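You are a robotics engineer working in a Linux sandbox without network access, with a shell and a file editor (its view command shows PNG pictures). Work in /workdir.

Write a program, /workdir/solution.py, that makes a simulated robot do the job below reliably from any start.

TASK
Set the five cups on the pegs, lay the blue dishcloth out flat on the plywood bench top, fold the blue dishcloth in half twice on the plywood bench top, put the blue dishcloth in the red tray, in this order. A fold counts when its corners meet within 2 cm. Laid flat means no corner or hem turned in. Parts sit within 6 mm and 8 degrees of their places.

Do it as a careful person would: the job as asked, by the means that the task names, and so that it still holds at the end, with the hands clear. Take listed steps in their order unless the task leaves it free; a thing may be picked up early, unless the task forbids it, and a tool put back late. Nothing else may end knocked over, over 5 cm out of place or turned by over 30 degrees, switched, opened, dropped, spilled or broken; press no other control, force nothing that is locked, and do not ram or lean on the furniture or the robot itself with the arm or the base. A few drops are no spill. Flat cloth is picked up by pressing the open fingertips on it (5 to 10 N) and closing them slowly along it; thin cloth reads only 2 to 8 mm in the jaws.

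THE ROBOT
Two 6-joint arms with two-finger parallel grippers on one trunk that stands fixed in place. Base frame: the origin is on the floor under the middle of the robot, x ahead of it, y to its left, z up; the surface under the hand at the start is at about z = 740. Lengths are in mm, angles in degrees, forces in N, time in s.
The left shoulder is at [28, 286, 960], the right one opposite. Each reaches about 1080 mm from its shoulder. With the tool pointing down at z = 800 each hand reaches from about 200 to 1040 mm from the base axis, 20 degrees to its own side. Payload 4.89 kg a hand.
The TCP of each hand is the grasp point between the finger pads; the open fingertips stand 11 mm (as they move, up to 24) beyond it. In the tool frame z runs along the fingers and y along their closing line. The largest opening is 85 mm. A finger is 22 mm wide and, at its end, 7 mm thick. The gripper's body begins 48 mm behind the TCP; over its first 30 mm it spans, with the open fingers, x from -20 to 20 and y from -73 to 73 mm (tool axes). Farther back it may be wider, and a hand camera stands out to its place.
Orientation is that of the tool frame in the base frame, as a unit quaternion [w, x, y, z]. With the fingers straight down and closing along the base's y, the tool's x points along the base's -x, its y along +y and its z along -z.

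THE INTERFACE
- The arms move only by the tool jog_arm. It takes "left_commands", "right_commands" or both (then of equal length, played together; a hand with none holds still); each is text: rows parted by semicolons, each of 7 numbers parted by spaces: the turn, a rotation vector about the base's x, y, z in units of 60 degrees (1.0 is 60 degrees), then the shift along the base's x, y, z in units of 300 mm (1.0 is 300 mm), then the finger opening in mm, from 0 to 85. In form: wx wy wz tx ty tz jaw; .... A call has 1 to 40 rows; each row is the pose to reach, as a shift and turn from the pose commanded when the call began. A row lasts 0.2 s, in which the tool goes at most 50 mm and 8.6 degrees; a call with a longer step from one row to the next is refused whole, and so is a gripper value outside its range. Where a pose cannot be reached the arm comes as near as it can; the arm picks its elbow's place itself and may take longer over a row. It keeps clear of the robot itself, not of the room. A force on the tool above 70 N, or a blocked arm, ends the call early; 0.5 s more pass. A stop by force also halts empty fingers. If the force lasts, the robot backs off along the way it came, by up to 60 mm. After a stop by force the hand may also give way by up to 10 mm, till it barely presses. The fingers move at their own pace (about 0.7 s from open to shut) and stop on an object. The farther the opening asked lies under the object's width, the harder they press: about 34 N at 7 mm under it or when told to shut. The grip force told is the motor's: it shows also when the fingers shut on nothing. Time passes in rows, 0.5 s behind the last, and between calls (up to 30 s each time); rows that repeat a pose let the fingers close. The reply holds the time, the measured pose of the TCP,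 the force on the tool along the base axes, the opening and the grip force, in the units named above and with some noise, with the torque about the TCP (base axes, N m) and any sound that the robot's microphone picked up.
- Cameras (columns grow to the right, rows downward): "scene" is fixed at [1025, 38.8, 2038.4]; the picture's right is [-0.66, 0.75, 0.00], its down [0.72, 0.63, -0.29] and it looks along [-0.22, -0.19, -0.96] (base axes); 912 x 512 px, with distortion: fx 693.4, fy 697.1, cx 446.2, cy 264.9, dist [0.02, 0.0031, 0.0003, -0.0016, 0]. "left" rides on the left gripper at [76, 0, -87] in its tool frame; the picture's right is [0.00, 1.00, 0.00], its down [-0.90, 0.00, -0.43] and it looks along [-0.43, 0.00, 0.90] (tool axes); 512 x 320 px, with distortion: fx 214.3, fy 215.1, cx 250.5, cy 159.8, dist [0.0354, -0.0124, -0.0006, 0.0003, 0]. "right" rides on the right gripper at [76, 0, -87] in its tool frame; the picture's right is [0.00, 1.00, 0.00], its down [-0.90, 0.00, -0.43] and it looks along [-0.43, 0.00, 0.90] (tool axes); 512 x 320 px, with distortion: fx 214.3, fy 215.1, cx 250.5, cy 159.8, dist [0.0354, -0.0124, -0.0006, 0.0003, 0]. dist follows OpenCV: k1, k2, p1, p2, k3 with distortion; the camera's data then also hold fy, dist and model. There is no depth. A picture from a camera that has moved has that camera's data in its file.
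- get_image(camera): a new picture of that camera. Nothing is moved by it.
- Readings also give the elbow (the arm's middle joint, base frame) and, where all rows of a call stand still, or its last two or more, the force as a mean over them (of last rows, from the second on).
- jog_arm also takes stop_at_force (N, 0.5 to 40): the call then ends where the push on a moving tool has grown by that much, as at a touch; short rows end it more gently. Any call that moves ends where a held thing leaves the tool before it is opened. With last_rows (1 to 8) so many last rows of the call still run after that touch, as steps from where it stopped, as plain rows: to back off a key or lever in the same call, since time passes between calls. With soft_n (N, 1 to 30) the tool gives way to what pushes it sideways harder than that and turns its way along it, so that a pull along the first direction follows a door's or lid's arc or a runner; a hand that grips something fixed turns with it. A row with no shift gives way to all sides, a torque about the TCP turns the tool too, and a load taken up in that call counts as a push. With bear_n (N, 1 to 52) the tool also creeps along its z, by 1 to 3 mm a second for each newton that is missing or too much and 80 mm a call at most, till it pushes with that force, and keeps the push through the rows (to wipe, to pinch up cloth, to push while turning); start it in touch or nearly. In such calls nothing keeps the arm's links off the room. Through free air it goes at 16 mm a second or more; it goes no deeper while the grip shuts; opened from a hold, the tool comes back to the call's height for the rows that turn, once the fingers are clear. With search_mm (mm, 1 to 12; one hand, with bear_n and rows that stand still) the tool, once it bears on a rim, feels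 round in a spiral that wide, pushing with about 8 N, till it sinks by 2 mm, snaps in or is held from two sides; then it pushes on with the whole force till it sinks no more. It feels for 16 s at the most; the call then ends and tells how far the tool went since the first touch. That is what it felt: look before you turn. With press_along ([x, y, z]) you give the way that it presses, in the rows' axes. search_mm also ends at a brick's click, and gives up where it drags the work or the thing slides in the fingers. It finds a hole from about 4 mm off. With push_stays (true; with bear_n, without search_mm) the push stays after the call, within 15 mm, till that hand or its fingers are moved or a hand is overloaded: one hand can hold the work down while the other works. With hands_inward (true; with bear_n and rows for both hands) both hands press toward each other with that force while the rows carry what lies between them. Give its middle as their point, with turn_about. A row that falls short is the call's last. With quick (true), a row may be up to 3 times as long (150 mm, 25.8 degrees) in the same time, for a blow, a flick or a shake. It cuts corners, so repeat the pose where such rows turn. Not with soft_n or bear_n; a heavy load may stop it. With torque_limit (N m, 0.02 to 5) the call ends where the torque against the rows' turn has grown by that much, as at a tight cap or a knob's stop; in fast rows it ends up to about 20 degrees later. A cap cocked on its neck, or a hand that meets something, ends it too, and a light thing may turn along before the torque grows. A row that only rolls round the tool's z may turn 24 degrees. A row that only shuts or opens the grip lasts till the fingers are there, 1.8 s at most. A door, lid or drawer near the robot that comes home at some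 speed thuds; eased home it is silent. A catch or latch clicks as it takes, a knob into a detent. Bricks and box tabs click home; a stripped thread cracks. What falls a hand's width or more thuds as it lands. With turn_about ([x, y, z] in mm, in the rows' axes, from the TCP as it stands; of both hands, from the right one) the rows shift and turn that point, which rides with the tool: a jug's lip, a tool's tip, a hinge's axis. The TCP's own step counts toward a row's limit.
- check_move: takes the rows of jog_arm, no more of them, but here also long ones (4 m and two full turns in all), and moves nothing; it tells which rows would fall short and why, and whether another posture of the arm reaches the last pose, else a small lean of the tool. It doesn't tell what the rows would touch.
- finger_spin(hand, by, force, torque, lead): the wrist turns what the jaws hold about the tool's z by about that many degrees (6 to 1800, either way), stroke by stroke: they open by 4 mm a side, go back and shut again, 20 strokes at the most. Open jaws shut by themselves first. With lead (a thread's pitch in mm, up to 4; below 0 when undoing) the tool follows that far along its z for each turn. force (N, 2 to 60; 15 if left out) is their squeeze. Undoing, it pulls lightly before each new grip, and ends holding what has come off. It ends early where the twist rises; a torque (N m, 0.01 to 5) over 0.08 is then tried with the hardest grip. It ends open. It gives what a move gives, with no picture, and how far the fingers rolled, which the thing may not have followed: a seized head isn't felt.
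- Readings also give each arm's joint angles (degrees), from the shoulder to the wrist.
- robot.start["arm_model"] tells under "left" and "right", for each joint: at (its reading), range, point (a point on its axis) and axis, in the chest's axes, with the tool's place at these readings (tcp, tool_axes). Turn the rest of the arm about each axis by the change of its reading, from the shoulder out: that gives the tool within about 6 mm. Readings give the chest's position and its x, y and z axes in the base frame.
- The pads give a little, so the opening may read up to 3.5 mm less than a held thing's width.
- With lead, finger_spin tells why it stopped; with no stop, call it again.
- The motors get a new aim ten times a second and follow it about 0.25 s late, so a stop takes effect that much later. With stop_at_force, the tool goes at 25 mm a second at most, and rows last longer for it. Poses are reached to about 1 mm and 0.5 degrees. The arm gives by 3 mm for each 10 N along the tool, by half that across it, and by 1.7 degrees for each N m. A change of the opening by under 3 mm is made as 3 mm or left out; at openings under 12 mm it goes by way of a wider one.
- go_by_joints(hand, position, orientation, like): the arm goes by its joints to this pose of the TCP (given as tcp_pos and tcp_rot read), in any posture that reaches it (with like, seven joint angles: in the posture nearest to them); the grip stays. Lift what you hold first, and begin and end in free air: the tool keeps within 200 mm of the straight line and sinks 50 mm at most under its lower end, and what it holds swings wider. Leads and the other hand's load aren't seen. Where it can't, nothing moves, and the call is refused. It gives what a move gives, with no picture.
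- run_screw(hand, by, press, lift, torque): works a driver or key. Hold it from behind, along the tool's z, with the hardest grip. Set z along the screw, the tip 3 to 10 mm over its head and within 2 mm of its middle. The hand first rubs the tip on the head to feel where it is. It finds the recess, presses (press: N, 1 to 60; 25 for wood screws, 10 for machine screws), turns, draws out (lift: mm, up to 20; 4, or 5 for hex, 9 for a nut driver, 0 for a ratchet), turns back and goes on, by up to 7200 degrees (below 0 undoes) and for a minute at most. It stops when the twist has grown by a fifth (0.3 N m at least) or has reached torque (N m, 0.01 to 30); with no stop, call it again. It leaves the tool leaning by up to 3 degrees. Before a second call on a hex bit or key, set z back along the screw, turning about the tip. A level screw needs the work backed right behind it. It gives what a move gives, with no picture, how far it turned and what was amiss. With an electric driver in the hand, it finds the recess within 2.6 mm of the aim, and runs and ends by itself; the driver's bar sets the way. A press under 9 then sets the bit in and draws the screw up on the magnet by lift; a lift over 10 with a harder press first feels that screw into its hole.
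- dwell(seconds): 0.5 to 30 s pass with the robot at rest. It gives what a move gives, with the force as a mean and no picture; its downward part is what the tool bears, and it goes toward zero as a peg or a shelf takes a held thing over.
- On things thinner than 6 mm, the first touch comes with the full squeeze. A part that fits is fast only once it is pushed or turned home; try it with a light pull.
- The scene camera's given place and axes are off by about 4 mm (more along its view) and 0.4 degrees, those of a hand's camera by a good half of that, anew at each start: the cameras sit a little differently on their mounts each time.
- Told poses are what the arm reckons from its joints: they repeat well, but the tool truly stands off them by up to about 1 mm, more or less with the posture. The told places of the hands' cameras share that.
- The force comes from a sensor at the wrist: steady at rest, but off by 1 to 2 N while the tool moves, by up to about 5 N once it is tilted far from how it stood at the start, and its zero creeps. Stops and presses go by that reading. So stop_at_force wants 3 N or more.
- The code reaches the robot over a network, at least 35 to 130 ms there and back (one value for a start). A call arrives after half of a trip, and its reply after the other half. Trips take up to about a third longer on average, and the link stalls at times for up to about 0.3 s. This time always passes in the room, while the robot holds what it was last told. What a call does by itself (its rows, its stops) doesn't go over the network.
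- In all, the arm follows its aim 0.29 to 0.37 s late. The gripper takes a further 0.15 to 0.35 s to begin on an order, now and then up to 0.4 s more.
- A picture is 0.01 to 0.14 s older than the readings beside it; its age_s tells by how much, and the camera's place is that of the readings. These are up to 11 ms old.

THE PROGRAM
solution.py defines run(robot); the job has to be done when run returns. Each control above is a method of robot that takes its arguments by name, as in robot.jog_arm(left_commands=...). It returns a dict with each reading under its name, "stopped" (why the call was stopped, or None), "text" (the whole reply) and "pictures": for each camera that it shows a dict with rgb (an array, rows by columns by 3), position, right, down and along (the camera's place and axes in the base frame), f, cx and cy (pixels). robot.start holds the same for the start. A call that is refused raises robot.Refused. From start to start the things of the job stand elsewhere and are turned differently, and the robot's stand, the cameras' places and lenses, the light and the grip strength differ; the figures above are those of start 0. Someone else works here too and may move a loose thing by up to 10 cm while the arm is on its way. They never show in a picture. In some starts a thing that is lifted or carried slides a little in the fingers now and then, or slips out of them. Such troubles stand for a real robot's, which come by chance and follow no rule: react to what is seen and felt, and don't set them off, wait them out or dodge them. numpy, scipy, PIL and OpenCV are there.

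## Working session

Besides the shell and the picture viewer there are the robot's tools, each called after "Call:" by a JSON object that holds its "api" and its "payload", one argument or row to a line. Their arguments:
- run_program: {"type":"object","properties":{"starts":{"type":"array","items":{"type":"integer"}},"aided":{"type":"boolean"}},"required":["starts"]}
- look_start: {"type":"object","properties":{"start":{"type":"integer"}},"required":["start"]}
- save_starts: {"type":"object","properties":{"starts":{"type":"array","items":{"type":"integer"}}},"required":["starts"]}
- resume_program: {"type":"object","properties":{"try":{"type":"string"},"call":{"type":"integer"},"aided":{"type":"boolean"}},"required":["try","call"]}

Start 0 reads:
time: 0.0
left_tcp_pos: [655.5, 139.5, 988.9]
left_tcp_rot: [0.0, -0.001, 1.0, 0.0]
left_wrist_force: [0.0, 0.0, 0.0]
left_moment: [0.0, 0.0, 0.0]
left_finger_gap: 85.0
left_gripper_force: 0.1
left_joint angles: [13.5, 23.7, 0.0, 83.8, 107.5, 90.0, 13.6]
left_elbow: [224.9, 372.9, 1349.1]
right_tcp_pos: [591.4, -419.7, 1027.2]
right_tcp_rot: [0.001, 0.0, 1.0, -0.001]
right_wrist_force: [0.0, 0.0, 0.0]
right_moment: [0.0, 0.0, 0.0]
right_finger_gap: 85.0
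right_gripper_force: 0.1
right_joint angles: [-14.5, 5.3, 0.0, 101.6, 107.0, 90.1, -14.5]
right_elbow: [100.2, -422.8, 1383.1]
chest position: [-0.0, -0.1, 960.0]
chest axes: [[1.0, 0.0, 0.0], [0.0, 1.0, 0.0], [0.0, 0.0, 1.0]]
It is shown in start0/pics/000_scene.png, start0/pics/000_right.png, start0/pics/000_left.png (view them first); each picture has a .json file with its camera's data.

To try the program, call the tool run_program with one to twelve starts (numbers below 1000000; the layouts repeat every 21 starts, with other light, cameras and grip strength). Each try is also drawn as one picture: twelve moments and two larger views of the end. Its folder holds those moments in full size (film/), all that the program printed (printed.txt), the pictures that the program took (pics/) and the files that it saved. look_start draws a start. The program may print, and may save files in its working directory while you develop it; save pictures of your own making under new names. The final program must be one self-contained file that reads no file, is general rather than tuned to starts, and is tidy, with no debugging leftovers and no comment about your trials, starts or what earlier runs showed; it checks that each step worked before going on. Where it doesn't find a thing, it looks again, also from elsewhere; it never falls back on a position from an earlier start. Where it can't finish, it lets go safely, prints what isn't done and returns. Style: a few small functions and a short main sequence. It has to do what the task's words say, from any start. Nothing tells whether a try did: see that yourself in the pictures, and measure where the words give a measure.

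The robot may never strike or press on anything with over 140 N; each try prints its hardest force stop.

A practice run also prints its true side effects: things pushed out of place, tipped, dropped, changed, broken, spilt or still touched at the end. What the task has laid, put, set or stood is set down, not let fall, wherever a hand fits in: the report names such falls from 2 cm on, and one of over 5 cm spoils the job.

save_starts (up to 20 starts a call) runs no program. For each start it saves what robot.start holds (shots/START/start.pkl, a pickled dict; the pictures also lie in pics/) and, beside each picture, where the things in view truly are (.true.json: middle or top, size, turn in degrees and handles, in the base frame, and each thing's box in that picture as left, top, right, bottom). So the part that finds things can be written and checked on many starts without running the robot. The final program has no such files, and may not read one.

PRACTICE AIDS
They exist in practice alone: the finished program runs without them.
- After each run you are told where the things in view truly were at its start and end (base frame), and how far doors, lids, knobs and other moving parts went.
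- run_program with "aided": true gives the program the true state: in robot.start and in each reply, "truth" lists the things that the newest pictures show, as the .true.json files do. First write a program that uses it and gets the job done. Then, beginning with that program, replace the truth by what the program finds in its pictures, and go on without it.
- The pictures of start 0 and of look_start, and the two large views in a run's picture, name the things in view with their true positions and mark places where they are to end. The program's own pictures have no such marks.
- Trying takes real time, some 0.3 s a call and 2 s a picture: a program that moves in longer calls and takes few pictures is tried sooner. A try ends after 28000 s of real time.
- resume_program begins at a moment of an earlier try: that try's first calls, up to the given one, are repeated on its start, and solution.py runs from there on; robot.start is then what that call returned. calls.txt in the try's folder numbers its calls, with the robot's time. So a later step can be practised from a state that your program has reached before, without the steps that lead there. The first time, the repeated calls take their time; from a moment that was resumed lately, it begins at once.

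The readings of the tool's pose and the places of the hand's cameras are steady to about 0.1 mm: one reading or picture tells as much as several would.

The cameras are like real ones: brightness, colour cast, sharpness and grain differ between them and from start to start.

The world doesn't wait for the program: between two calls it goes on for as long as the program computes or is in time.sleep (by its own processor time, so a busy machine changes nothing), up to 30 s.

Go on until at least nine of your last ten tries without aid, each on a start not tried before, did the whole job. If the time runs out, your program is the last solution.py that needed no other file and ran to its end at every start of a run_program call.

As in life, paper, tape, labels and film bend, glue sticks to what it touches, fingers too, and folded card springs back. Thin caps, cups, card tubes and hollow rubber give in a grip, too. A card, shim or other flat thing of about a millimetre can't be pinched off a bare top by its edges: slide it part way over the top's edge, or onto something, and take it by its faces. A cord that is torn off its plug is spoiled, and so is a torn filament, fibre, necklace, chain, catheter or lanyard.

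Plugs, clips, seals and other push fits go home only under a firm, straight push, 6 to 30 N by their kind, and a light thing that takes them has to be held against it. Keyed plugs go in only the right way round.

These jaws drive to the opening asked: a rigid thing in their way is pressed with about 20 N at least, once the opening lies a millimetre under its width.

```bash
cd /workdir; ls -laR . | head -50; cat start0/pics/*.json; nproc; free -g; python3 -c "import numpy, scipy, cv2, PIL; print(numpy.__version__, scipy.__version__, cv2.__version__, PIL.__version__)"; python3 --version; pip list 2>/dev/null
```

```text
.:
total 16
drwxr-xr-x  4 agent agent 4096 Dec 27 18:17 .
drwxr-xr-x 22 root  root  4096 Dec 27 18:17 ..
drwxr-xr-x  2 agent agent 4096 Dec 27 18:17 pics
drwxr-xr-x  3 agent agent 4096 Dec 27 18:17 start0

./pics:
total 8
drwxr-xr-x 2 agent agent 4096 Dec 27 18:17 .
drwxr-xr-x 4 agent agent 4096 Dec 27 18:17 ..

./start0:
total 12
drwxr-xr-x 3 agent agent 4096 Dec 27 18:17 .
drwxr-xr-x 4 agent agent 4096 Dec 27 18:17 ..
drwxr-xr-x 2 agent agent 4096 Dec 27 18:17 pics

./start0/pics:
total 1192
drwxr-xr-x 2 agent agent   4096 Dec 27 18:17 .
drwxr-xr-x 3 agent agent   4096 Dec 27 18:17 ..
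-rw-r--r-- 1 agent agent    270 Jan  1  1970 000_left.json
-rw-r--r-- 1 agent agent 210761 Jan  1  1970 000_left.png
-rw-r--r-- 1 agent agent    274 Jan  1  1970 000_right.json
-rw-r--r-- 1 agent agent 243932 Jan  1  1970 000_right.png
-rw-r--r-- 1 agent agent    271 Jan  1  1970 000_scene.json
-rw-r--r-- 1 agent agent 737448 Jan  1  1970 000_scene.png
{"position": [580.2, 138.8, 1075.7], "right": [-0.0026, 1.0, 0.0007], "down": [0.903, 0.0021, 0.4297], "along": [0.4297, 0.0018, -0.903], "f": 214.3, "cx": 250.5, "cy": 159.8, "fy": 215.1, "dist": [0.0354, -0.0124, -0.0006, 0.0003, 0], "model": "radial", "age_s": 0.024}{"position": [515.6, -418.6, 1114.7], "right": [-0.0003, 1.0, -0.0018], "down": [0.9021, 0.001, 0.4314], "along": [0.4314, -0.0015, -0.9021], "f": 214.3, "cx": 250.5, "cy": 159.8, "fy": 215.1, "dist": [0.0354, -0.0124, -0.0006, 0.0003, 0], "model": "radial", "age_s": 0.021}{"position": [1025.0, 38.8, 2038.4], "right": [-0.6594, 0.7518, 0.0], "down": [0.7201, 0.6317, -0.287], "along": [-0.2157, -0.1892, -0.9579], "f": 693.4, "cx": 446.2, "cy": 264.9, "fy": 697.1, "dist": [0.02, 0.0031, 0.0003, -0.0016, 0], "model": "radial", "age_s": 0.066}2
               total        used        free      shared  buff/cache   available
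Mem:               3           0           3           0           0           3
Swap:              0           0           0
2.3.5 1.16.1 4.12.0 12.3.0
Python 3.13.15
```

View /workdir/start0/pics/000_scene.png

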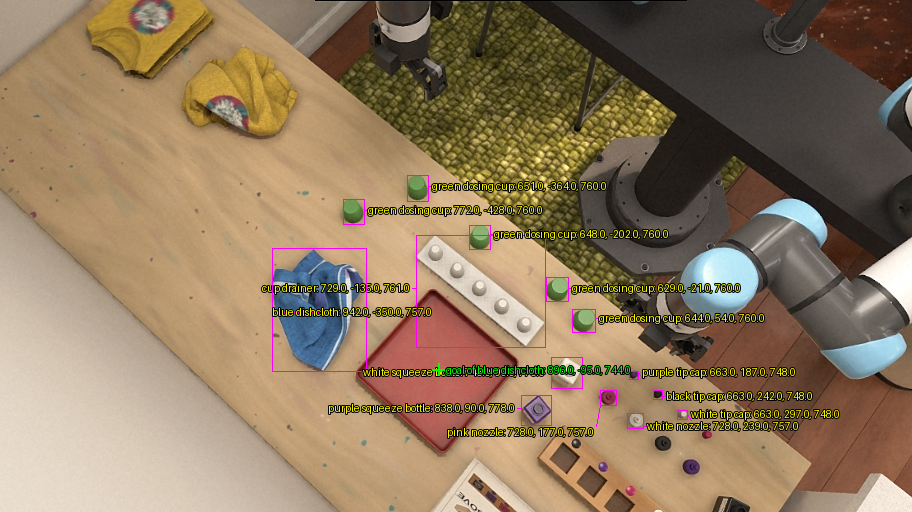

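View /workdir/start0/pics/000_right.png

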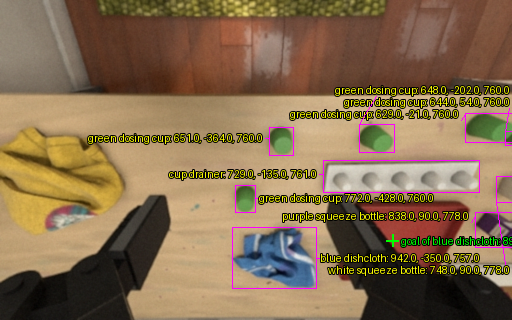

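View /workdir/start0/pics/000_left.png

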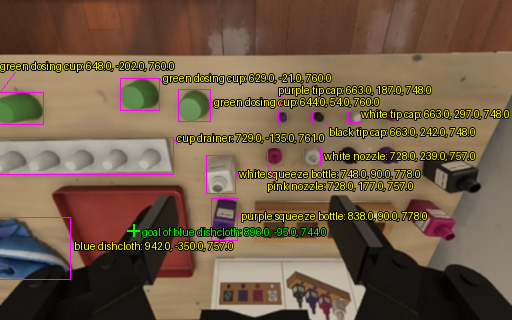

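Call:
{"api": "save_starts", "payload": {
  "starts": [0,1,2,3,4,5,6,7,8,9,10,11,12,13,14,15,16,17,18,19]
}}

```text
shots/0: start.pkl, pics/000_scene.true.json, pics/000_right.true.json, pics/000_left.true.json
shots/1: start.pkl, pics/000_scene.true.json, pics/000_right.true.json, pics/000_left.true.json
shots/2: start.pkl, pics/000_scene.true.json, pics/000_right.true.json, pics/000_left.true.json
shots/3: start.pkl, pics/000_scene.true.json, pics/000_right.true.json, pics/000_left.true.json
shots/4: start.pkl, pics/000_scene.true.json, pics/000_right.true.json, pics/000_left.true.json
shots/5: start.pkl, pics/000_scene.true.json, pics/000_right.true.json, pics/000_left.true.json
shots/6: start.pkl, pics/000_scene.true.json, pics/000_right.true.json, pics/000_left.true.json
shots/7: start.pkl, pics/000_scene.true.json, pics/000_right.true.json, pics/000_left.true.json
shots/8: start.pkl, pics/000_scene.true.json, pics/000_right.true.json, pics/000_left.true.json
shots/9: start.pkl, pics/000_scene.true.json, pics/000_right.true.json, pics/000_left.true.json
shots/10: start.pkl, pics/000_scene.true.json, pics/000_right.true.json, pics/000_left.true.json
shots/11: start.pkl, pics/000_scene.true.json, pics/000_right.true.json, pics/000_left.true.json
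shots/12: start.pkl, pics/000_scene.true.json, pics/000_right.true.json, pics/000_left.true.json
shots/13: start.pkl, pics/000_scene.true.json, pics/000_right.true.json, pics/000_left.true.json
shots/14: start.pkl, pics/000_scene.true.json, pics/000_right.true.json, pics/000_left.true.json
shots/15: start.pkl, pics/000_scene.true.json, pics/000_right.true.json, pics/000_left.true.json
shots/16: start.pkl, pics/000_scene.true.json, pics/000_right.true.json, pics/000_left.true.json
shots/17: start.pkl, pics/000_scene.true.json, pics/000_right.true.json, pics/000_left.true.json
shots/18: start.pkl, pics/000_scene.true.json, pics/000_right.true.json, pics/000_left.true.json
shots/19: start.pkl, pics/000_scene.true.json, pics/000_right.true.json, pics/000_left.true.json
```

```bash
cd /workdir; ls -R shots/0; cat shots/0/pics/000_scene.true.json; python3 -c "
import pickle
d=pickle.load(open('shots/0/start.pkl','rb'))
for k,v in d.items():
    if k!='pictures': print(k, repr(v)[:3000])
print({k:(list(v.keys())) for k,v in d['pictures'].items()})
"
```

```text
shots/0:
pics
start.pkl

shots/0/pics:
000_left.json
000_left.png
000_left.true.json
000_right.json
000_right.png
000_right.true.json
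000_scene.json
000_scene.png
000_scene.true.json
{"time_s": 0.0, "things": [{"name": "cup drainer", "centre": [729.0, -135.0, 761.0], "size": [275.0, 60.0, 42.0], "yaw": -89.0, "tilt": 0, "foot_top_z": [740.0, 782.0], "box": [416, 235, 545, 347]}, {"name": "green dosing cup", "centre": [644.0, 54.0, 760.0], "size": [42.0, 42.0, 40.0], "yaw": 39.0, "tilt": 0, "foot_top_z": [740.0, 780.0], "box": [572, 309, 595, 332]}, {"name": "green dosing cup", "centre": [629.0, -21.0, 760.0], "size": [42.0, 42.0, 40.0], "yaw": 103.0, "tilt": 0, "foot_top_z": [740.0, 780.0], "box": [546, 277, 568, 301]}, {"name": "green dosing cup", "centre": [772.0, -428.0, 760.0], "size": [42.0, 42.0, 40.0], "yaw": -113.0, "tilt": 0, "foot_top_z": [740.0, 780.0], "box": [343, 199, 364, 224]}, {"name": "green dosing cup", "centre": [648.0, -202.0, 760.0], "size": [42.0, 42.0, 40.0], "yaw": -86.0, "tilt": 0, "foot_top_z": [740.0, 780.0], "box": [469, 225, 490, 249]}, {"name": "green dosing cup", "centre": [651.0, -364.0, 760.0], "size": [42.0, 42.0, 40.0], "yaw": 156.0, "tilt": 0, "foot_top_z": [740.0, 780.0], "box": [407, 175, 428, 201]}, {"name": "blue dishcloth", "centre": [942.0, -350.0, 757.0], "corners": [[880.0, -431.0, 754.0], [1009.0, -412.0, 741.0], [1037.0, -254.0, 745.0], [867.0, -304.0, 751.0]], "top_z": 798.0, "own_corners": [[910.0, -305.0, 741.0], [880.0, -431.0, 754.0], [956.0, -463.0, 741.0], [1032.0, -296.0, 741.0]], "lies_open": 0.32, "box": [272, 248, 366, 371]}, {"name": "plywood bench top", "top": [888.0, -336.0, 740.0], "size": [1713.0, 610.0], "yaw": -90.0}, {"name": "cloth tray", "top": [896.0, -95.0, 744.0], "size": [214.0, 214.0], "yaw": -90.0}, {"name": "white squeeze bottle", "centre": [748.0, 90.0, 778.0], "size": [37.0, 37.0, 76.0], "yaw": -82.0, "tilt": 0, "foot_top_z":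 [740.0, 816.0], "box": [551, 357, 582, 388]}, {"name": "purple tip cap", "centre": [663.0, 187.0, 748.0], "size": [14.0, 14.0, 16.0], "yaw": -180.0, "tilt": 0, "foot_top_z": [740.0, 756.0], "box": [629, 371, 638, 379]}, {"name": "pink nozzle", "centre": [728.0, 177.0, 757.0], "size": [26.0, 26.0, 35.0], "yaw": -180.0, "tilt": 0, "foot_top_z": [740.0, 775.0], "box": [600, 390, 616, 405]}, {"name": "black tip cap", "centre": [663.0, 242.0, 748.0], "size": [14.0, 14.0, 16.0], "yaw": -180.0, "tilt": 0, "foot_top_z": [740.0, 756.0], "box": [653, 390, 662, 399]}, {"name": "white nozzle", "centre": [728.0, 239.0, 757.0], "size": [26.0, 26.0, 35.0], "yaw": 180.0, "tilt": 0, "foot_top_z": [740.0, 775.0], "box": [627, 413, 643, 428]}, {"name": "purple squeeze bottle", "centre": [838.0, 90.0, 778.0], "size": [37.0, 37.0, 76.0], "yaw": -101.0, "tilt": 0, "foot_top_z": [740.0, 816.0], "box": [521, 395, 551, 425]}, {"name": "white tip cap", "centre": [663.0, 297.0, 748.0], "size": [14.0, 14.0, 16.0], "yaw": -180.0, "tilt": 0, "foot_top_z": [740.0, 756.0], "box": [677, 410, 687, 419]}]}stopped None
text 'time: 0.0\nleft_tcp_pos: [655.5, 139.5, 988.9]\nleft_tcp_rot: [0.0, -0.001, 1.0, 0.0]\nleft_wrist_force: [0.0, 0.0, 0.0]\nleft_moment: [0.0, 0.0, 0.0]\nleft_finger_gap: 85.0\nleft_gripper_force: 0.1\nleft_joint angles: [13.5, 23.7, 0.0, 83.8, 107.5, 90.0, 13.6]\nleft_elbow: [224.9, 372.9, 1349.1]\nright_tcp_pos: [591.4, -419.7, 1027.2]\nright_tcp_rot: [0.001, 0.0, 1.0, -0.001]\nright_wrist_force: [0.0, 0.0, 0.0]\nright_moment: [0.0, 0.0, 0.0]\nright_finger_gap: 85.0\nright_gripper_force: 0.1\nright_joint angles: [-14.5, 5.3, 0.0, 101.6, 107.0, 90.1, -14.5]\nright_elbow: [100.2, -422.8, 1383.1]\nchest position: [-0.0, -0.1, 960.0]\nchest axes: [[1.0, 0.0, 0.0], [0.0, 1.0, 0.0], [0.0, 0.0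, 1.0]]'
time 0.0
left_tcp_pos [655.5, 139.5, 988.9]
left_tcp_rot [0.0, -0.001, 1.0, 0.0]
left_wrist_force [0.0, 0.0, 0.0]
left_moment [0.0, 0.0, 0.0]
left_finger_gap 85.0
left_gripper_force 0.1
left_joint angles [13.5, 23.7, 0.0, 83.8, 107.5, 90.0, 13.6]
left_elbow [224.9, 372.9, 1349.1]
right_tcp_pos [591.4, -419.7, 1027.2]
right_tcp_rot [0.001, 0.0, 1.0, -0.001]
right_wrist_force [0.0, 0.0, 0.0]
right_moment [0.0, 0.0, 0.0]
right_finger_gap 85.0
right_gripper_force 0.1
right_joint angles [-14.5, 5.3, 0.0, 101.6, 107.0, 90.1, -14.5]
right_elbow [100.2, -422.8, 1383.1]
chest position [-0.0, -0.1, 960.0]
chest axes [[1.0, 0.0, 0.0], [0.0, 1.0, 0.0], [0.0, 0.0, 1.0]]
arm_model {'left': {'at': [13.48, 23.74, 0.0, 83.77, 107.46, 90.02, 13.58], 'range': [[-170.0, 170.0], [-95.0, 112.0], [0.0, 0.0], [2.0, 164.0], [-66.0, 273.0], [-170.0, 170.0], [-175.0, 175.0]], 'point': [[60.0, 420.0, 0.0], [27.8, 285.8, 0.0], [27.8, 285.8, 0.0], [224.7, 373.3, 389.0], [588.3, 286.2, 271.1], [558.7, 162.7, 271.1], [655.8, 139.4, 171.0]], 'axis': [[0.0, 0.0, -1.0], [0.2331, 0.9724, 0.0], [0.0, 0.0, 0.0], [0.2331, 0.9724, 0.0], [-0.2331, -0.9724, 0.0], [0.9724, -0.2331, -0.0009], [0.0009, -0.0005, 1.0]], 'slides': [False, False, False, False, False, False, False], 'tcp': [655.7, 139.5, 29.0], 'tool_axes': [[-1.0, -0.0018, 0.0009], [-0.0018, 1.0, 0.0005], [-0.0009, 0.0005, -1.0]]}, 'right': {'at': [-14.53, 5.27, 0.0, 101.64, 107.0, 90.09, -14.53], 'range': [[-170.0, 170.0], [-95.0, 112.0], [0.0, 0.0], [2.0, 164.0], [-66.0, 273.0], [-170.0, 170.0], [-175.0, 175.0]], 'point': [[60.0, -420.0, 0.0], [94.6, -286.4, 0.0], [94.6, -286.4, 0.0], [99.6, -423.0, 423.2], [462.6, -517.1, 309.2], [494.5, -394.2, 309.2], [591.4, -419.4, 209.3]], 'axis': [[0.0, 0.0, 1.0], [0.2509, 0.968, 0.0], [0.0, 0.0, 0.0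], [0.2509, 0.968, 0.0], [-0.2509, -0.968, 0.0], [-0.968, 0.2509, -0.0014], [0.001, -0.0018, -1.0]], 'slides': [False, False, False, False, False, False, False], 'tcp': [591.5, -419.7, 67.3], 'tool_axes': [[-1.0, 0.0, -0.001], [0.0, 1.0, -0.0018], [0.001, -0.0018, -1.0]]}}
{'scene': ['position', 'right', 'down', 'along', 'f', 'cx', 'cy', 'fy', 'dist', 'model', 'age_s', 'rgb'], 'right': ['position', 'right', 'down', 'along', 'f', 'cx', 'cy', 'fy', 'dist', 'model', 'age_s', 'rgb'], 'left': ['position', 'right', 'down', 'along', 'f', 'cx', 'cy', 'fy', 'dist', 'model', 'age_s', 'rgb']}
```

Call:
{"api": "save_starts", "payload": {
  "starts": [20,21,22,23,24,25,26,27,28,29,30,31,32,33,34,35,36,37,38,39]
}}

```text
shots/20: start.pkl, pics/000_scene.true.json, pics/000_right.true.json, pics/000_left.true.json
shots/21: start.pkl, pics/000_scene.true.json, pics/000_right.true.json, pics/000_left.true.json
shots/22: start.pkl, pics/000_scene.true.json, pics/000_right.true.json, pics/000_left.true.json
shots/23: start.pkl, pics/000_scene.true.json, pics/000_right.true.json, pics/000_left.true.json
shots/24: start.pkl, pics/000_scene.true.json, pics/000_right.true.json, pics/000_left.true.json
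shots/25: start.pkl, pics/000_scene.true.json, pics/000_right.true.json, pics/000_left.true.json
shots/26: start.pkl, pics/000_scene.true.json, pics/000_right.true.json, pics/000_left.true.json
shots/27: start.pkl, pics/000_scene.true.json, pics/000_right.true.json, pics/000_left.true.json
shots/28: start.pkl, pics/000_scene.true.json, pics/000_right.true.json, pics/000_left.true.json
shots/29: start.pkl, pics/000_scene.true.json, pics/000_right.true.json, pics/000_left.true.json
shots/30: start.pkl, pics/000_scene.true.json, pics/000_right.true.json, pics/000_left.true.json
shots/31: start.pkl, pics/000_scene.true.json, pics/000_right.true.json, pics/000_left.true.json
shots/32: start.pkl, pics/000_scene.true.json, pics/000_right.true.json, pics/000_left.true.json
shots/33: start.pkl, pics/000_scene.true.json, pics/000_right.true.json, pics/000_left.true.json
shots/34: start.pkl, pics/000_scene.true.json, pics/000_right.true.json, pics/000_left.true.json
shots/35: start.pkl, pics/000_scene.true.json, pics/000_right.true.json, pics/000_left.true.json
shots/36: start.pkl, pics/000_scene.true.json, pics/000_right.true.json, pics/000_left.true.json
shots/37: start.pkl, pics/000_scene.true.json, pics/000_right.true.json, pics/000_left.true.json
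shots/38: start.pkl, pics/000_scene.true.json, pics/000_right.true.json, pics/000_left.true.json
shots/39: start.pkl, pics/000_scene.true.json, pics/000_right.true.json, pics/000_left.true.json
```

```bash
cd /workdir; mkdir -p dev; cat > dev/mont.py <<'E'
import pickle,numpy as np,cv2,json
for g in range(4):
    ims=[]
    for s in range(g*6,g*6+6):
        d=pickle.load(open(f'shots/{s}/start.pkl','rb'))
        im=d['pictures']['scene']['rgb'].copy()
        cv2.putText(im,str(s),(10,30),0,1,(255,0,0),2)
        ims.append(im)
    m=np.vstack([np.hstack(ims[i:i+2]) for i in (0,2,4)])
    cv2.imwrite(f'dev/m{g}.png',m[:,:,::-1])
for s in range(40):
    d=pickle.load(open(f'shots/{s}/start.pkl','rb'))
    t=json.load(open(f'shots/{s}/pics/000_scene.true.json'))['things']
    print(s,'L',d['left_tcp_pos'],'R',d['right_tcp_pos'],'cam',d['pictures']['scene']['position'], d['chest position'])
    if s>22: continue
    for th in t:
        if th['name'] in('cup drainer','plywood bench top','cloth tray') or 'cloth' in th['name']:
            print('    ',{k:v for k,v in th.items() if k not in('box','corners')})
    print('    ',[ (th['name'],th['centre'][:2],th['size'],th['tilt']) for th in t if 'cup' in th['name'] and 'drainer' not in th['name']][0], [th['centre'][:2] for th in t if 'cup' in th['name'] and 'drainer' not in th['name']])
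E
python3 dev/mont.py
```

```text
0 L [655.5, 139.5, 988.9] R [591.4, -419.7, 1027.2] cam [1025.    38.8 2038.4] [-0.0, -0.1, 960.0]
     {'name': 'cup drainer', 'centre': [729.0, -135.0, 761.0], 'size': [275.0, 60.0, 42.0], 'yaw': -89.0, 'tilt': 0, 'foot_top_z': [740.0, 782.0]}
     {'name': 'blue dishcloth', 'centre': [942.0, -350.0, 757.0], 'top_z': 798.0, 'own_corners': [[910.0, -305.0, 741.0], [880.0, -431.0, 754.0], [956.0, -463.0, 741.0], [1032.0, -296.0, 741.0]], 'lies_open': 0.32}
     {'name': 'plywood bench top', 'top': [888.0, -336.0, 740.0], 'size': [1713.0, 610.0], 'yaw': -90.0}
     {'name': 'cloth tray', 'top': [896.0, -95.0, 744.0], 'size': [214.0, 214.0], 'yaw': -90.0}
     ('green dosing cup', [644.0, 54.0], [42.0, 42.0, 40.0], 0) [[644.0, 54.0], [629.0, -21.0], [772.0, -428.0], [648.0, -202.0], [651.0, -364.0]]
1 L [616.6, 15.9, 996.1] R [546.3, -383.1, 1056.8] cam [ 780.2 -105.2 1737.7] [0.1, 0.1, 960.1]
     {'name': 'cup drainer', 'centre': [732.0, -141.0, 761.0], 'size': [275.0, 60.0, 42.0], 'yaw': -91.0, 'tilt': 0, 'foot_top_z': [740.0, 782.0]}
     {'name': 'blue dishcloth', 'centre': [907.0, -357.0, 760.0], 'top_z': 809.0, 'own_corners': [[879.0, -286.0, 741.0], [855.0, -410.0, 754.0], [874.0, -400.0, 772.0], [1010.0, -342.0, 741.0]], 'lies_open': 0.24}
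     {'name': 'cloth tray', 'top': [896.0, -95.0, 744.0], 'size': [214.0, 214.0], 'yaw': -90.0}
     ('green dosing cup', [632.0, -237.0], [42.0, 42.0, 40.0], 0) [[632.0, -237.0], [636.0, 16.0], [619.0, -165.0], [692.0, -405.0], [652.0, -95.0]]
2 L [612.7, 95.6, 1019.0] R [492.2, -402.6, 1058.7] cam [1011.6 -187.1 1708.7] [0.1, 0.0, 960.2]
     {'name': 'cup drainer', 'centre': [714.0, -146.0, 761.0], 'size': [275.0, 60.0, 42.0], 'yaw': -88.0, 'tilt': 0, 'foot_top_z': [740.0, 782.0]}
     {'name': 'blue dishcloth', 'centre': [950.0, -340.0, 756.0], 'top_z': 800.0, 'own_corners': [[910.0, -286.0, 741.0], [892.0, -412.0, 763.0], [962.0, -446.0, 741.0], [1015.0, -217.0, 741.0]], 'lies_open': 0.34}
     {'name': 'plywood bench top', 'top': [888.0, -336.0, 740.0], 'size': [1713.0, 610.0], 'yaw': -90.0}
     {'name': 'cloth tray', 'top': [896.0, -95.0, 744.0], 'size': [214.0, 214.0], 'yaw': -90.0}
     ('green dosing cup', [676.0, 117.0], [42.0, 42.0, 40.0], 0) [[676.0, 117.0], [634.0, -15.0], [642.0, -132.0], [637.0, -238.0], [705.0, -387.0]]
3 L [641.9, 80.8, 998.8] R [467.0, -460.3, 989.2] cam [ 825.4 -395.8 1724.3] [0.1, -0.1, 960.0]
     {'name': 'cup drainer', 'centre': [716.0, -174.0, 761.0], 'size': [275.0, 60.0, 42.0], 'yaw': -89.0, 'tilt': 0, 'foot_top_z': [740.0, 782.0]}
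     {'name': 'blue dishcloth', 'centre': [902.0, -394.0, 757.0], 'top_z': 803.0, 'own_corners': [[843.0, -327.0, 741.0], [847.0, -463.0, 755.0], [915.0, -522.0, 741.0], [990.0, -342.0, 741.0]], 'lies_open': 0.32}
     {'name': 'plywood bench top', 'top': [888.0, -386.0, 740.0], 'size': [1713.0, 610.0], 'yaw': -90.0}
     {'name': 'cloth tray', 'top': [896.0, -145.0, 744.0], 'size': [214.0, 214.0], 'yaw': -90.0}
     ('green dosing cup', [618.0, -107.0], [42.0, 42.0, 40.0], 0) [[618.0, -107.0], [643.0, -15.0], [643.0, -192.0], [690.0, -500.0], [615.0, -288.0]]
4 L [551.4, 96.8, 1055.0] R [582.7, -473.6, 1001.9] cam [ 466.3 -265.9 1701.7] [-0.1, -0.0, 960.0]
     {'name': 'cup drainer', 'centre': [718.0, -106.0, 761.0], 'size': [275.0, 60.0, 42.0], 'yaw': -90.0, 'tilt': 0, 'foot_top_z': [740.0, 782.0]}
     {'name': 'blue dishcloth', 'centre': [888.0, -305.0, 758.0], 'top_z': 801.0, 'own_corners': [[865.0, -251.0, 741.0], [816.0, -388.0, 742.0], [846.0, -371.0, 742.0], [993.0, -279.0, 741.0]], 'lies_open': 0.29}
     {'name': 'plywood bench top', 'top': [888.0, -337.0, 740.0], 'size': [1713.0, 610.0], 'yaw': -90.0}
     {'name': 'cloth tray', 'top': [896.0, -95.0, 744.0], 'size': [214.0, 214.0], 'yaw': -90.0}
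     ('green dosing cup', [689.0, 96.0], [42.0, 42.0, 40.0], 0) [[689.0, 96.0], [638.0, -96.0], [619.0, -10.0], [650.0, -184.0], [648.0, -367.0]]
5 L [559.6, 26.4, 1020.5] R [548.0, -548.6, 991.6] cam [ 675.3 -353.2 1780. ] [0.1, 0.0, 959.9]
     {'name': 'cup drainer', 'centre': [716.0, -350.0, 761.0], 'size': [275.0, 60.0, 42.0], 'yaw': 94.0, 'tilt': 0, 'foot_top_z': [740.0, 782.0]}
     {'name': 'blue dishcloth', 'centre': [878.0, -332.0, 761.0], 'top_z': 811.0, 'own_corners': [[833.0, -263.0, 741.0], [816.0, -376.0, 762.0], [839.0, -397.0, 763.0], [975.0, -305.0, 741.0]], 'lies_open': 0.26}
     {'name': 'plywood bench top', 'top': [888.0, -336.0, 740.0], 'size': [1713.0, 610.0], 'yaw': -90.0}
     {'name': 'cloth tray', 'top': [896.0, -95.0, 744.0], 'size': [214.0, 214.0], 'yaw': -90.0}
     ('green dosing cup', [731.0, -52.0], [42.0, 42.0, 40.0], 0) [[731.0, -52.0], [718.0, 22.0], [627.0, -28.0], [651.0, -103.0], [630.0, -339.0]]
6 L [644.4, 58.1, 1013.2] R [556.7, -457.7, 1032.7] cam [ 727.9 -380.2 1753.7] [0.1, -0.2, 959.9]
     {'name': 'cup drainer', 'centre': [730.0, -128.0, 761.0], 'size': [275.0, 60.0, 42.0], 'yaw': -86.0, 'tilt': 0, 'foot_top_z': [740.0, 782.0]}
     {'name': 'blue dishcloth', 'centre': [845.0, -321.0, 760.0], 'top_z': 799.0, 'own_corners': [[820.0, -253.0, 741.0], [790.0, -352.0, 750.0], [810.0, -328.0, 780.0], [963.0, -328.0, 741.0]], 'lies_open': 0.26}
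     {'name': 'plywood bench top', 'top': [888.0, -336.0, 740.0], 'size': [1713.0, 610.0], 'yaw': -90.0}
     {'name': 'cloth tray', 'top': [896.0, -95.0, 744.0], 'size': [214.0, 214.0], 'yaw': -90.0}
     ('green dosing cup', [645.0, 11.0], [42.0, 42.0, 40.0], 0) [[645.0, 11.0], [619.0, -70.0], [611.0, -367.0], [614.0, -153.0], [643.0, -289.0]]
7 L [599.2, 46.3, 992.7] R [496.5, -503.2, 1007.8] cam [ 694.5 -555.5 1695.3] [-0.0, 0.0, 960.0]
     {'name': 'cup drainer', 'centre': [722.0, -207.0, 761.0], 'size': [275.0, 60.0, 42.0], 'yaw': -85.0, 'tilt': 0, 'foot_top_z': [740.0, 782.0]}
     {'name': 'blue dishcloth', 'centre': [851.0, -465.0, 760.0], 'top_z': 805.0, 'own_corners': [[811.0, -388.0, 741.0], [801.0, -515.0, 752.0], [816.0, -528.0, 756.0], [949.0, -445.0, 741.0]], 'lies_open': 0.28}
     {'name': 'plywood bench top', 'top': [888.0, -436.0, 740.0], 'size': [1713.0, 610.0], 'yaw': -90.0}
     {'name': 'cloth tray', 'top': [896.0, -195.0, 744.0], 'size': [214.0, 214.0], 'yaw': -90.0}
     ('green dosing cup', [667.0, -17.0], [42.0, 42.0, 40.0], 0) [[667.0, -17.0], [627.0, -103.0], [629.0, -192.0], [729.0, -397.0], [617.0, -378.0]]
8 L [550.7, 100.4, 1033.0] R [542.5, -390.6, 1029.5] cam [ 811.3  124.3 1686.9] [-0.1, 0.1, 960.0]
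     {'name': 'cup drainer', 'centre': [726.0, -123.0, 761.0], 'size': [275.0, 60.0, 42.0], 'yaw': -92.0, 'tilt': 0, 'foot_top_z': [740.0, 782.0]}
     {'name': 'blue dishcloth', 'centre': [841.0, -367.0, 761.0], 'top_z': 807.0, 'own_corners': [[804.0, -311.0, 741.0], [785.0, -432.0, 763.0], [799.0, -430.0, 777.0], [941.0, -324.0, 741.0]], 'lies_open': 0.27}
     {'name': 'plywood bench top', 'top': [888.0, -336.0, 740.0], 'size': [1713.0, 610.0], 'yaw': -90.0}
     {'name': 'cloth tray', 'top': [896.0, -95.0, 744.0], 'size': [214.0, 214.0], 'yaw': -90.0}
     ('green dosing cup', [625.0, 111.0], [42.0, 42.0, 40.0], 0) [[625.0, 111.0], [634.0, -73.0], [626.0, -328.0], [688.0, -403.0], [649.0, 14.0]]
9 L [554.5, 80.5, 1061.8] R [585.5, -448.7, 988.3] cam [ 898.7 -252.7 1718.2] [-0.3, -0.1, 959.9]
     {'name': 'cup drainer', 'centre': [724.0, -110.0, 761.0], 'size': [275.0, 60.0, 42.0], 'yaw': -84.0, 'tilt': 0, 'foot_top_z': [740.0, 782.0]}
     {'name': 'blue dishcloth', 'centre': [904.0, -316.0, 759.0], 'top_z': 807.0, 'own_corners': [[858.0, -259.0, 741.0], [827.0, -387.0, 750.0], [909.0, -411.0, 741.0], [985.0, -247.0, 741.0]], 'lies_open': 0.32}
     {'name': 'plywood bench top', 'top': [888.0, -336.0, 740.0], 'size': [1713.0, 610.0], 'yaw': -90.0}
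     {'name': 'cloth tray', 'top': [896.0, -95.0, 744.0], 'size': [214.0, 214.0], 'yaw': -90.0}
     ('green dosing cup', [672.0, 99.0], [42.0, 42.0, 40.0], 0) [[672.0, 99.0], [628.0, -147.0], [623.0, -215.0], [705.0, -452.0], [658.0, -326.0]]
10 L [592.0, 163.5, 992.8] R [509.0, -436.9, 1032.3] cam [ 716.  -198.  1758.3] [-0.0, 0.1, 960.1]
     {'name': 'cup drainer', 'centre': [729.0, -74.0, 761.0], 'size': [275.0, 60.0, 42.0], 'yaw': -90.0, 'tilt': 0, 'foot_top_z': [740.0, 782.0]}
     {'name': 'blue dishcloth', 'centre': [848.0, -311.0, 759.0], 'top_z': 798.0, 'own_corners': [[803.0, -262.0, 741.0], [789.0, -399.0, 747.0], [863.0, -383.0, 744.0], [925.0, -237.0, 741.0]], 'lies_open': 0.3}
     {'name': 'plywood bench top', 'top': [888.0, -286.0, 740.0], 'size': [1713.0, 610.0], 'yaw': -90.0}
     {'name': 'cloth tray', 'top': [896.0, -45.0, 744.0], 'size': [214.0, 214.0], 'yaw': -90.0}
     ('green dosing cup', [650.0, 83.0], [42.0, 42.0, 40.0], 0) [[650.0, 83.0], [644.0, -39.0], [626.0, -246.0], [633.0, -117.0], [763.0, -376.0]]
11 L [647.0, 16.6, 995.3] R [579.8, -424.5, 1024.7] cam [ 789.6 -132.1 1746.2] [0.0, -0.0, 960.1]
     {'name': 'cup drainer', 'centre': [723.0, -130.0, 761.0], 'size': [275.0, 60.0, 42.0], 'yaw': -90.0, 'tilt': 0, 'foot_top_z': [740.0, 782.0]}
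     {'name': 'blue dishcloth', 'centre': [908.0, -380.0, 761.0], 'top_z': 806.0, 'own_corners': [[873.0, -304.0, 741.0], [842.0, -419.0, 761.0], [870.0, -431.0, 767.0], [1010.0, -368.0, 741.0]], 'lies_open': 0.24}
     {'name': 'plywood bench top', 'top': [888.0, -336.0, 740.0], 'size': [1713.0, 610.0], 'yaw': -90.0}
     {'name': 'cloth tray', 'top': [896.0, -95.0, 744.0], 'size': [214.0, 214.0], 'yaw': -90.0}
     ('green dosing cup', [637.0, -48.0], [42.0, 42.0, 40.0], 0) [[637.0, -48.0], [650.0, -347.0], [669.0, 100.0], [646.0, -171.0], [731.0, -373.0]]
12 L [651.9, 103.7, 985.5] R [571.1, -363.9, 998.9] cam [ 896.3  -52.1 1724.7] [-0.1, -0.0, 960.0]
     {'name': 'cup drainer', 'centre': [723.0, -137.0, 761.0], 'size': [275.0, 60.0, 42.0], 'yaw': -89.0, 'tilt': 0, 'foot_top_z': [740.0, 782.0]}
     {'name': 'blue dishcloth', 'centre': [870.0, -401.0, 757.0], 'top_z': 798.0, 'own_corners': [[861.0, -333.0, 745.0], [782.0, -450.0, 742.0], [828.0, -491.0, 741.0], [976.0, -373.0, 742.0]], 'lies_open': 0.3}
     {'name': 'plywood bench top', 'top': [888.0, -336.0, 740.0], 'size': [1713.0, 610.0], 'yaw': -90.0}
     {'name': 'cloth tray', 'top': [896.0, -95.0, 744.0], 'size': [214.0, 214.0], 'yaw': -90.0}
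     ('green dosing cup', [667.0, 76.0], [42.0, 42.0, 40.0], 0) [[667.0, 76.0], [621.0, 1.0], [689.0, -393.0], [633.0, -91.0], [704.0, -317.0]]
13 L [559.7, 29.8, 1069.7] R [575.9, -393.4, 991.4] cam [ 648.8  -92.6 1742.8] [0.1, -0.1, 960.1]
     {'name': 'cup drainer', 'centre': [725.0, -106.0, 761.0], 'size': [275.0, 60.0, 42.0], 'yaw': -90.0, 'tilt': 0, 'foot_top_z': [740.0, 782.0]}
     {'name': 'blue dishcloth', 'centre': [940.0, -366.0, 759.0], 'top_z': 804.0, 'own_corners': [[909.0, -300.0, 741.0], [890.0, -419.0, 751.0], [909.0, -433.0, 752.0], [1041.0, -338.0, 741.0]], 'lies_open': 0.26}
     {'name': 'plywood bench top', 'top': [888.0, -336.0, 740.0], 'size': [1713.0, 610.0], 'yaw': -90.0}
     {'name': 'cloth tray', 'top': [896.0, -95.0, 744.0], 'size': [214.0, 214.0], 'yaw': -90.0}
     ('green dosing cup', [656.0, -261.0], [42.0, 42.0, 40.0], 0) [[656.0, -261.0], [631.0, -48.0], [658.0, 83.0], [650.0, -184.0], [688.0, -378.0]]
14 L [616.7, 63.0, 1005.7] R [515.6, -408.5, 984.1] cam [ 568.  -210.2 1735. ] [-0.1, -0.0, 960.2]
     {'name': 'cup drainer', 'centre': [723.0, -99.0, 761.0], 'size': [275.0, 60.0, 42.0], 'yaw': -92.0, 'tilt': 0, 'foot_top_z': [740.0, 782.0]}
     {'name': 'blue dishcloth', 'centre': [929.0, -295.0, 758.0], 'top_z': 799.0, 'own_corners': [[879.0, -240.0, 741.0], [873.0, -370.0, 742.0], [950.0, -396.0, 741.0], [980.0, -167.0, 741.0]], 'lies_open': 0.34}
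     {'name': 'plywood bench top', 'top': [888.0, -286.0, 740.0], 'size': [1713.0, 610.0], 'yaw': -90.0}
     {'name': 'cloth tray', 'top': [896.0, -45.0, 744.0], 'size': [214.0, 214.0], 'yaw': -90.0}
     ('green dosing cup', [780.0, 202.0], [42.0, 42.0, 40.0], 0) [[780.0, 202.0], [640.0, -15.0], [636.0, -117.0], [638.0, -197.0], [663.0, -283.0]]
15 L [560.8, 4.1, 1077.4] R [605.8, -496.4, 1061.7] cam [ 657.  -272.8 1775.2] [0.1, 0.1, 960.1]
     {'name': 'cup drainer', 'centre': [730.0, -165.0, 761.0], 'size': [275.0, 60.0, 42.0], 'yaw': -91.0, 'tilt': 0, 'foot_top_z': [740.0, 783.0]}
     {'name': 'blue dishcloth', 'centre': [829.0, -372.0, 757.0], 'top_z': 793.0, 'own_corners': [[808.0, -311.0, 741.0], [763.0, -423.0, 755.0], [806.0, -451.0, 741.0], [923.0, -382.0, 741.0]], 'lies_open': 0.3}
     {'name': 'plywood bench top', 'top': [888.0, -336.0, 740.0], 'size': [1713.0, 610.0], 'yaw': -90.0}
     {'name': 'cloth tray', 'top': [896.0, -95.0, 744.0], 'size': [214.0, 214.0], 'yaw': -90.0}
     ('green dosing cup', [640.0, -52.0], [42.0, 42.0, 40.0], 0) [[640.0, -52.0], [639.0, -127.0], [615.0, 20.0], [632.0, -257.0], [630.0, -323.0]]
16 L [640.1, 120.1, 1023.6] R [435.6, -424.0, 1043.3] cam [ 831.8 -234.3 1776.3] [0.0, -0.0, 960.0]
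     {'name': 'cup drainer', 'centre': [719.0, -176.0, 761.0], 'size': [275.0, 60.0, 42.0], 'yaw': -88.0, 'tilt': 0, 'foot_top_z': [740.0, 782.0]}
     {'name': 'blue dishcloth', 'centre': [859.0, -360.0, 759.0], 'top_z': 802.0, 'own_corners': [[800.0, -299.0, 741.0], [813.0, -410.0, 743.0], [848.0, -451.0, 762.0], [944.0, -301.0, 742.0]], 'lies_open': 0.26}
     {'name': 'plywood bench top', 'top': [888.0, -336.0, 740.0], 'size': [1713.0, 610.0], 'yaw': -90.0}
     {'name': 'cloth tray', 'top': [896.0, -95.0, 744.0], 'size': [214.0, 214.0], 'yaw': -90.0}
     ('green dosing cup', [655.0, 126.0], [42.0, 42.0, 40.0], 0) [[655.0, 126.0], [623.0, -52.0], [622.0, -124.0], [622.0, -198.0], [620.0, -289.0]]
17 L [616.4, 39.7, 1012.4] R [459.4, -443.2, 1038.9] cam [ 860.7   37.6 1682.5] [0.2, 0.1, 959.9]
     {'name': 'cup drainer', 'centre': [712.0, -234.0, 761.0], 'size': [275.0, 60.0, 42.0], 'yaw': -90.0, 'tilt': 0, 'foot_top_z': [740.0, 782.0]}
     {'name': 'blue dishcloth', 'centre': [836.0, -450.0, 760.0], 'top_z': 803.0, 'own_corners': [[831.0, -387.0, 741.0], [745.0, -480.0, 762.0], [777.0, -519.0, 750.0], [950.0, -395.0, 741.0]], 'lies_open': 0.29}
     {'name': 'plywood bench top', 'top': [888.0, -436.0, 740.0], 'size': [1713.0, 610.0], 'yaw': -90.0}
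     {'name': 'cloth tray', 'top': [896.0, -195.0, 744.0], 'size': [214.0, 214.0], 'yaw': -90.0}
     ('green dosing cup', [666.0, 8.0], [42.0, 42.0, 40.0], 0) [[666.0, 8.0], [619.0, -62.0], [762.0, -542.0], [630.0, -166.0], [739.0, -434.0]]
18 L [553.2, 88.8, 1043.3] R [543.1, -440.0, 1026.1] cam [ 679.8 -116.2 1723.8] [0.1, 0.1, 960.1]
     {'name': 'cup drainer', 'centre': [720.0, -157.0, 761.0], 'size': [275.0, 60.0, 42.0], 'yaw': -88.0, 'tilt': 0, 'foot_top_z': [740.0, 782.0]}
     {'name': 'blue dishcloth', 'centre': [838.0, -317.0, 756.0], 'top_z': 796.0, 'own_corners': [[829.0, -259.0, 741.0], [732.0, -362.0, 745.0], [817.0, -450.0, 741.0], [963.0, -310.0, 742.0]], 'lies_open': 0.38}
     {'name': 'plywood bench top', 'top': [888.0, -336.0, 740.0], 'size': [1713.0, 610.0], 'yaw': -90.0}
     {'name': 'cloth tray', 'top': [896.0, -95.0, 744.0], 'size': [214.0, 214.0], 'yaw': -90.0}
     ('green dosing cup', [681.0, 91.0], [42.0, 42.0, 40.0], 0) [[681.0, 91.0], [633.0, -25.0], [629.0, -154.0], [714.0, -448.0], [602.0, -356.0]]
19 L [645.6, 38.8, 1006.1] R [608.1, -441.0, 983.0] cam [ 889.6 -124.1 1729.7] [0.1, -0.0, 960.0]
     {'name': 'cup drainer', 'centre': [717.0, -150.0, 761.0], 'size': [275.0, 60.0, 42.0], 'yaw': -89.0, 'tilt': 0, 'foot_top_z': [740.0, 782.0]}
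     {'name': 'blue dishcloth', 'centre': [895.0, -402.0, 758.0], 'top_z': 801.0, 'own_corners': [[896.0, -336.0, 742.0], [803.0, -431.0, 742.0], [821.0, -494.0, 741.0], [1023.0, -374.0, 741.0]], 'lies_open': 0.31}
     {'name': 'plywood bench top', 'top': [888.0, -336.0, 740.0], 'size': [1713.0, 610.0], 'yaw': -90.0}
     {'name': 'cloth tray', 'top': [896.0, -95.0, 744.0], 'size': [214.0, 214.0], 'yaw': -90.0}
     ('green dosing cup', [622.0, 62.0], [42.0, 42.0, 40.0], 0) [[622.0, 62.0], [613.0, -36.0], [629.0, -140.0], [652.0, -415.0], [634.0, -308.0]]
20 L [554.7, 80.5, 1080.0] R [640.1, -463.7, 1024.9] cam [ 975.  -261.5 1702.2] [-0.0, -0.1, 959.9]
     {'name': 'cup drainer', 'centre': [729.0, -110.0, 761.0], 'size': [275.0, 60.0, 42.0], 'yaw': -91.0, 'tilt': 0, 'foot_top_z': [740.0, 782.0]}
     {'name': 'blue dishcloth', 'centre': [878.0, -410.0, 760.0], 'top_z': 808.0, 'own_corners': [[833.0, -335.0, 741.0], [841.0, -465.0, 749.0], [849.0, -478.0, 759.0], [973.0, -398.0, 741.0]], 'lies_open': 0.26}
     {'name': 'plywood bench top', 'top': [888.0, -337.0, 740.0], 'size': [1713.0, 610.0], 'yaw': -90.0}
     {'name': 'cloth tray', 'top': [896.0, -95.0, 744.0], 'size': [214.0, 214.0], 'yaw': -90.0}
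     ('green dosing cup', [626.0, -26.0], [42.0, 42.0, 40.0], 0) [[626.0, -26.0], [647.0, 109.0], [615.0, -120.0], [640.0, -249.0], [734.0, -446.0]]
21 L [595.0, 28.8, 1012.6] R [613.0, -474.3, 1019.3] cam [ 790.1 -414.9 1726.4] [-0.0, 0.1, 960.0]
     {'name': 'cup drainer', 'centre': [728.0, -135.0, 761.0], 'size': [275.0, 60.0, 42.0], 'yaw': -89.0, 'tilt': 0, 'foot_top_z': [740.0, 782.0]}
     {'name': 'blue dishcloth', 'centre': [942.0, -351.0, 757.0], 'top_z': 798.0, 'own_corners': [[909.0, -305.0, 741.0], [879.0, -432.0, 754.0], [956.0, -463.0, 741.0], [1032.0, -296.0, 741.0]], 'lies_open': 0.32}
     {'name': 'plywood bench top', 'top': [888.0, -337.0, 740.0], 'size': [1713.0, 610.0], 'yaw': -90.0}
     {'name': 'cloth tray', 'top': [896.0, -95.0, 744.0], 'size': [214.0, 214.0], 'yaw': -90.0}
     ('green dosing cup', [644.0, 54.0], [42.0, 42.0, 40.0], 0) [[644.0, 54.0], [629.0, -21.0], [772.0, -428.0], [648.0, -202.0], [651.0, -364.0]]
22 L [645.7, 36.2, 994.6] R [569.7, -509.1, 1053.1] cam [ 852.7 -332.3 1753.3] [0.0, 0.2, 960.0]
     {'name': 'cup drainer', 'centre': [732.0, -141.0, 761.0], 'size': [275.0, 60.0, 42.0], 'yaw': -91.0, 'tilt': 0, 'foot_top_z': [740.0, 782.0]}
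     {'name': 'blue dishcloth', 'centre': [908.0, -356.0, 760.0], 'top_z': 809.0, 'own_corners': [[879.0, -285.0, 741.0], [855.0, -410.0, 754.0], [875.0, -400.0, 772.0], [1010.0, -342.0, 741.0]], 'lies_open': 0.24}
     {'name': 'cloth tray', 'top': [896.0, -95.0, 744.0], 'size': [214.0, 214.0], 'yaw': -90.0}
     ('green dosing cup', [632.0, -237.0], [42.0, 42.0, 40.0], 0) [[632.0, -237.0], [636.0, 16.0], [619.0, -165.0], [692.0, -405.0], [652.0, -94.0]]
23 L [558.8, 44.4, 1031.4] R [493.4, -422.8, 996.8] cam [ 872.4 -271.4 1734.5] [-0.0, 0.0, 960.0]
24 L [560.3, 16.7, 1025.9] R [438.1, -485.0, 986.1] cam [ 829.5 -194.9 1750.4] [0.1, -0.1, 959.9]
25 L [559.5, 34.1, 1080.2] R [594.5, -383.5, 986.5] cam [ 833.3 -158.7 1743.5] [-0.0, 0.1, 960.0]
26 L [553.4, 87.8, 1087.6] R [523.8, -468.1, 1018.2] cam [ 682.1 -121.5 1755. ] [0.1, 0.1, 960.0]
27 L [552.3, 94.8, 1074.8] R [552.7, -453.1, 1082.8] cam [ 881.1 -321.1 1732.5] [-0.1, -0.0, 960.0]
28 L [558.3, 49.8, 1068.0] R [545.9, -582.8, 1087.6] cam [ 904.     7.2 1735.5] [-0.0, -0.2, 960.0]
29 L [552.8, 91.8, 1082.2] R [558.3, -434.1, 1016.4] cam [1011.2  -29.7 1680.7] [0.1, 0.2, 959.9]
30 L [550.3, 107.1, 1075.3] R [554.1, -436.1, 1073.4] cam [1041.9 -180.5 1700.8] [0.2, -0.0, 959.9]
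31 L [542.6, 139.8, 1002.0] R [509.2, -309.8, 1078.4] cam [ 909.3 -164.1 1735.6] [0.1, 0.3, 960.1]
32 L [559.7, 38.6, 1028.6] R [600.2, -463.6, 1004.1] cam [ 611.8 -297.1 1726.9] [-0.1, 0.0, 960.0]
33 L [645.1, 44.4, 1002.1] R [528.9, -389.4, 1013.9] cam [ 928.4  -98.6 1721.2] [-0.1, 0.1, 959.8]
34 L [641.9, 78.2, 994.1] R [588.6, -378.7, 1054.0] cam [ 996.4  -29.4 1694.4] [-0.0, 0.1, 960.1]
35 L [557.9, 51.5, 1087.0] R [462.7, -382.1, 984.6] cam [ 593.3  -21.6 1761.4] [0.2, 0.1, 959.9]
36 L [554.1, 79.1, 1029.6] R [592.8, -504.7, 1001.3] cam [ 780.3 -153.8 1768.7] [-0.0, 0.0, 960.0]
37 L [554.5, 81.5, 1040.8] R [577.0, -435.4, 1067.0] cam [ 972.9  -16.6 1714.5] [0.1, -0.1, 960.1]
38 L [560.0, -30.5, 1041.5] R [602.9, -497.7, 1020.4] cam [ 599.5 -108.9 1728.9] [-0.1, 0.1, 960.1]
39 L [560.7, 2.8, 989.0] R [506.2, -521.5, 989.5] cam [ 544.6 -196.8 2116.3] [-0.2, -0.1, 959.9]
```

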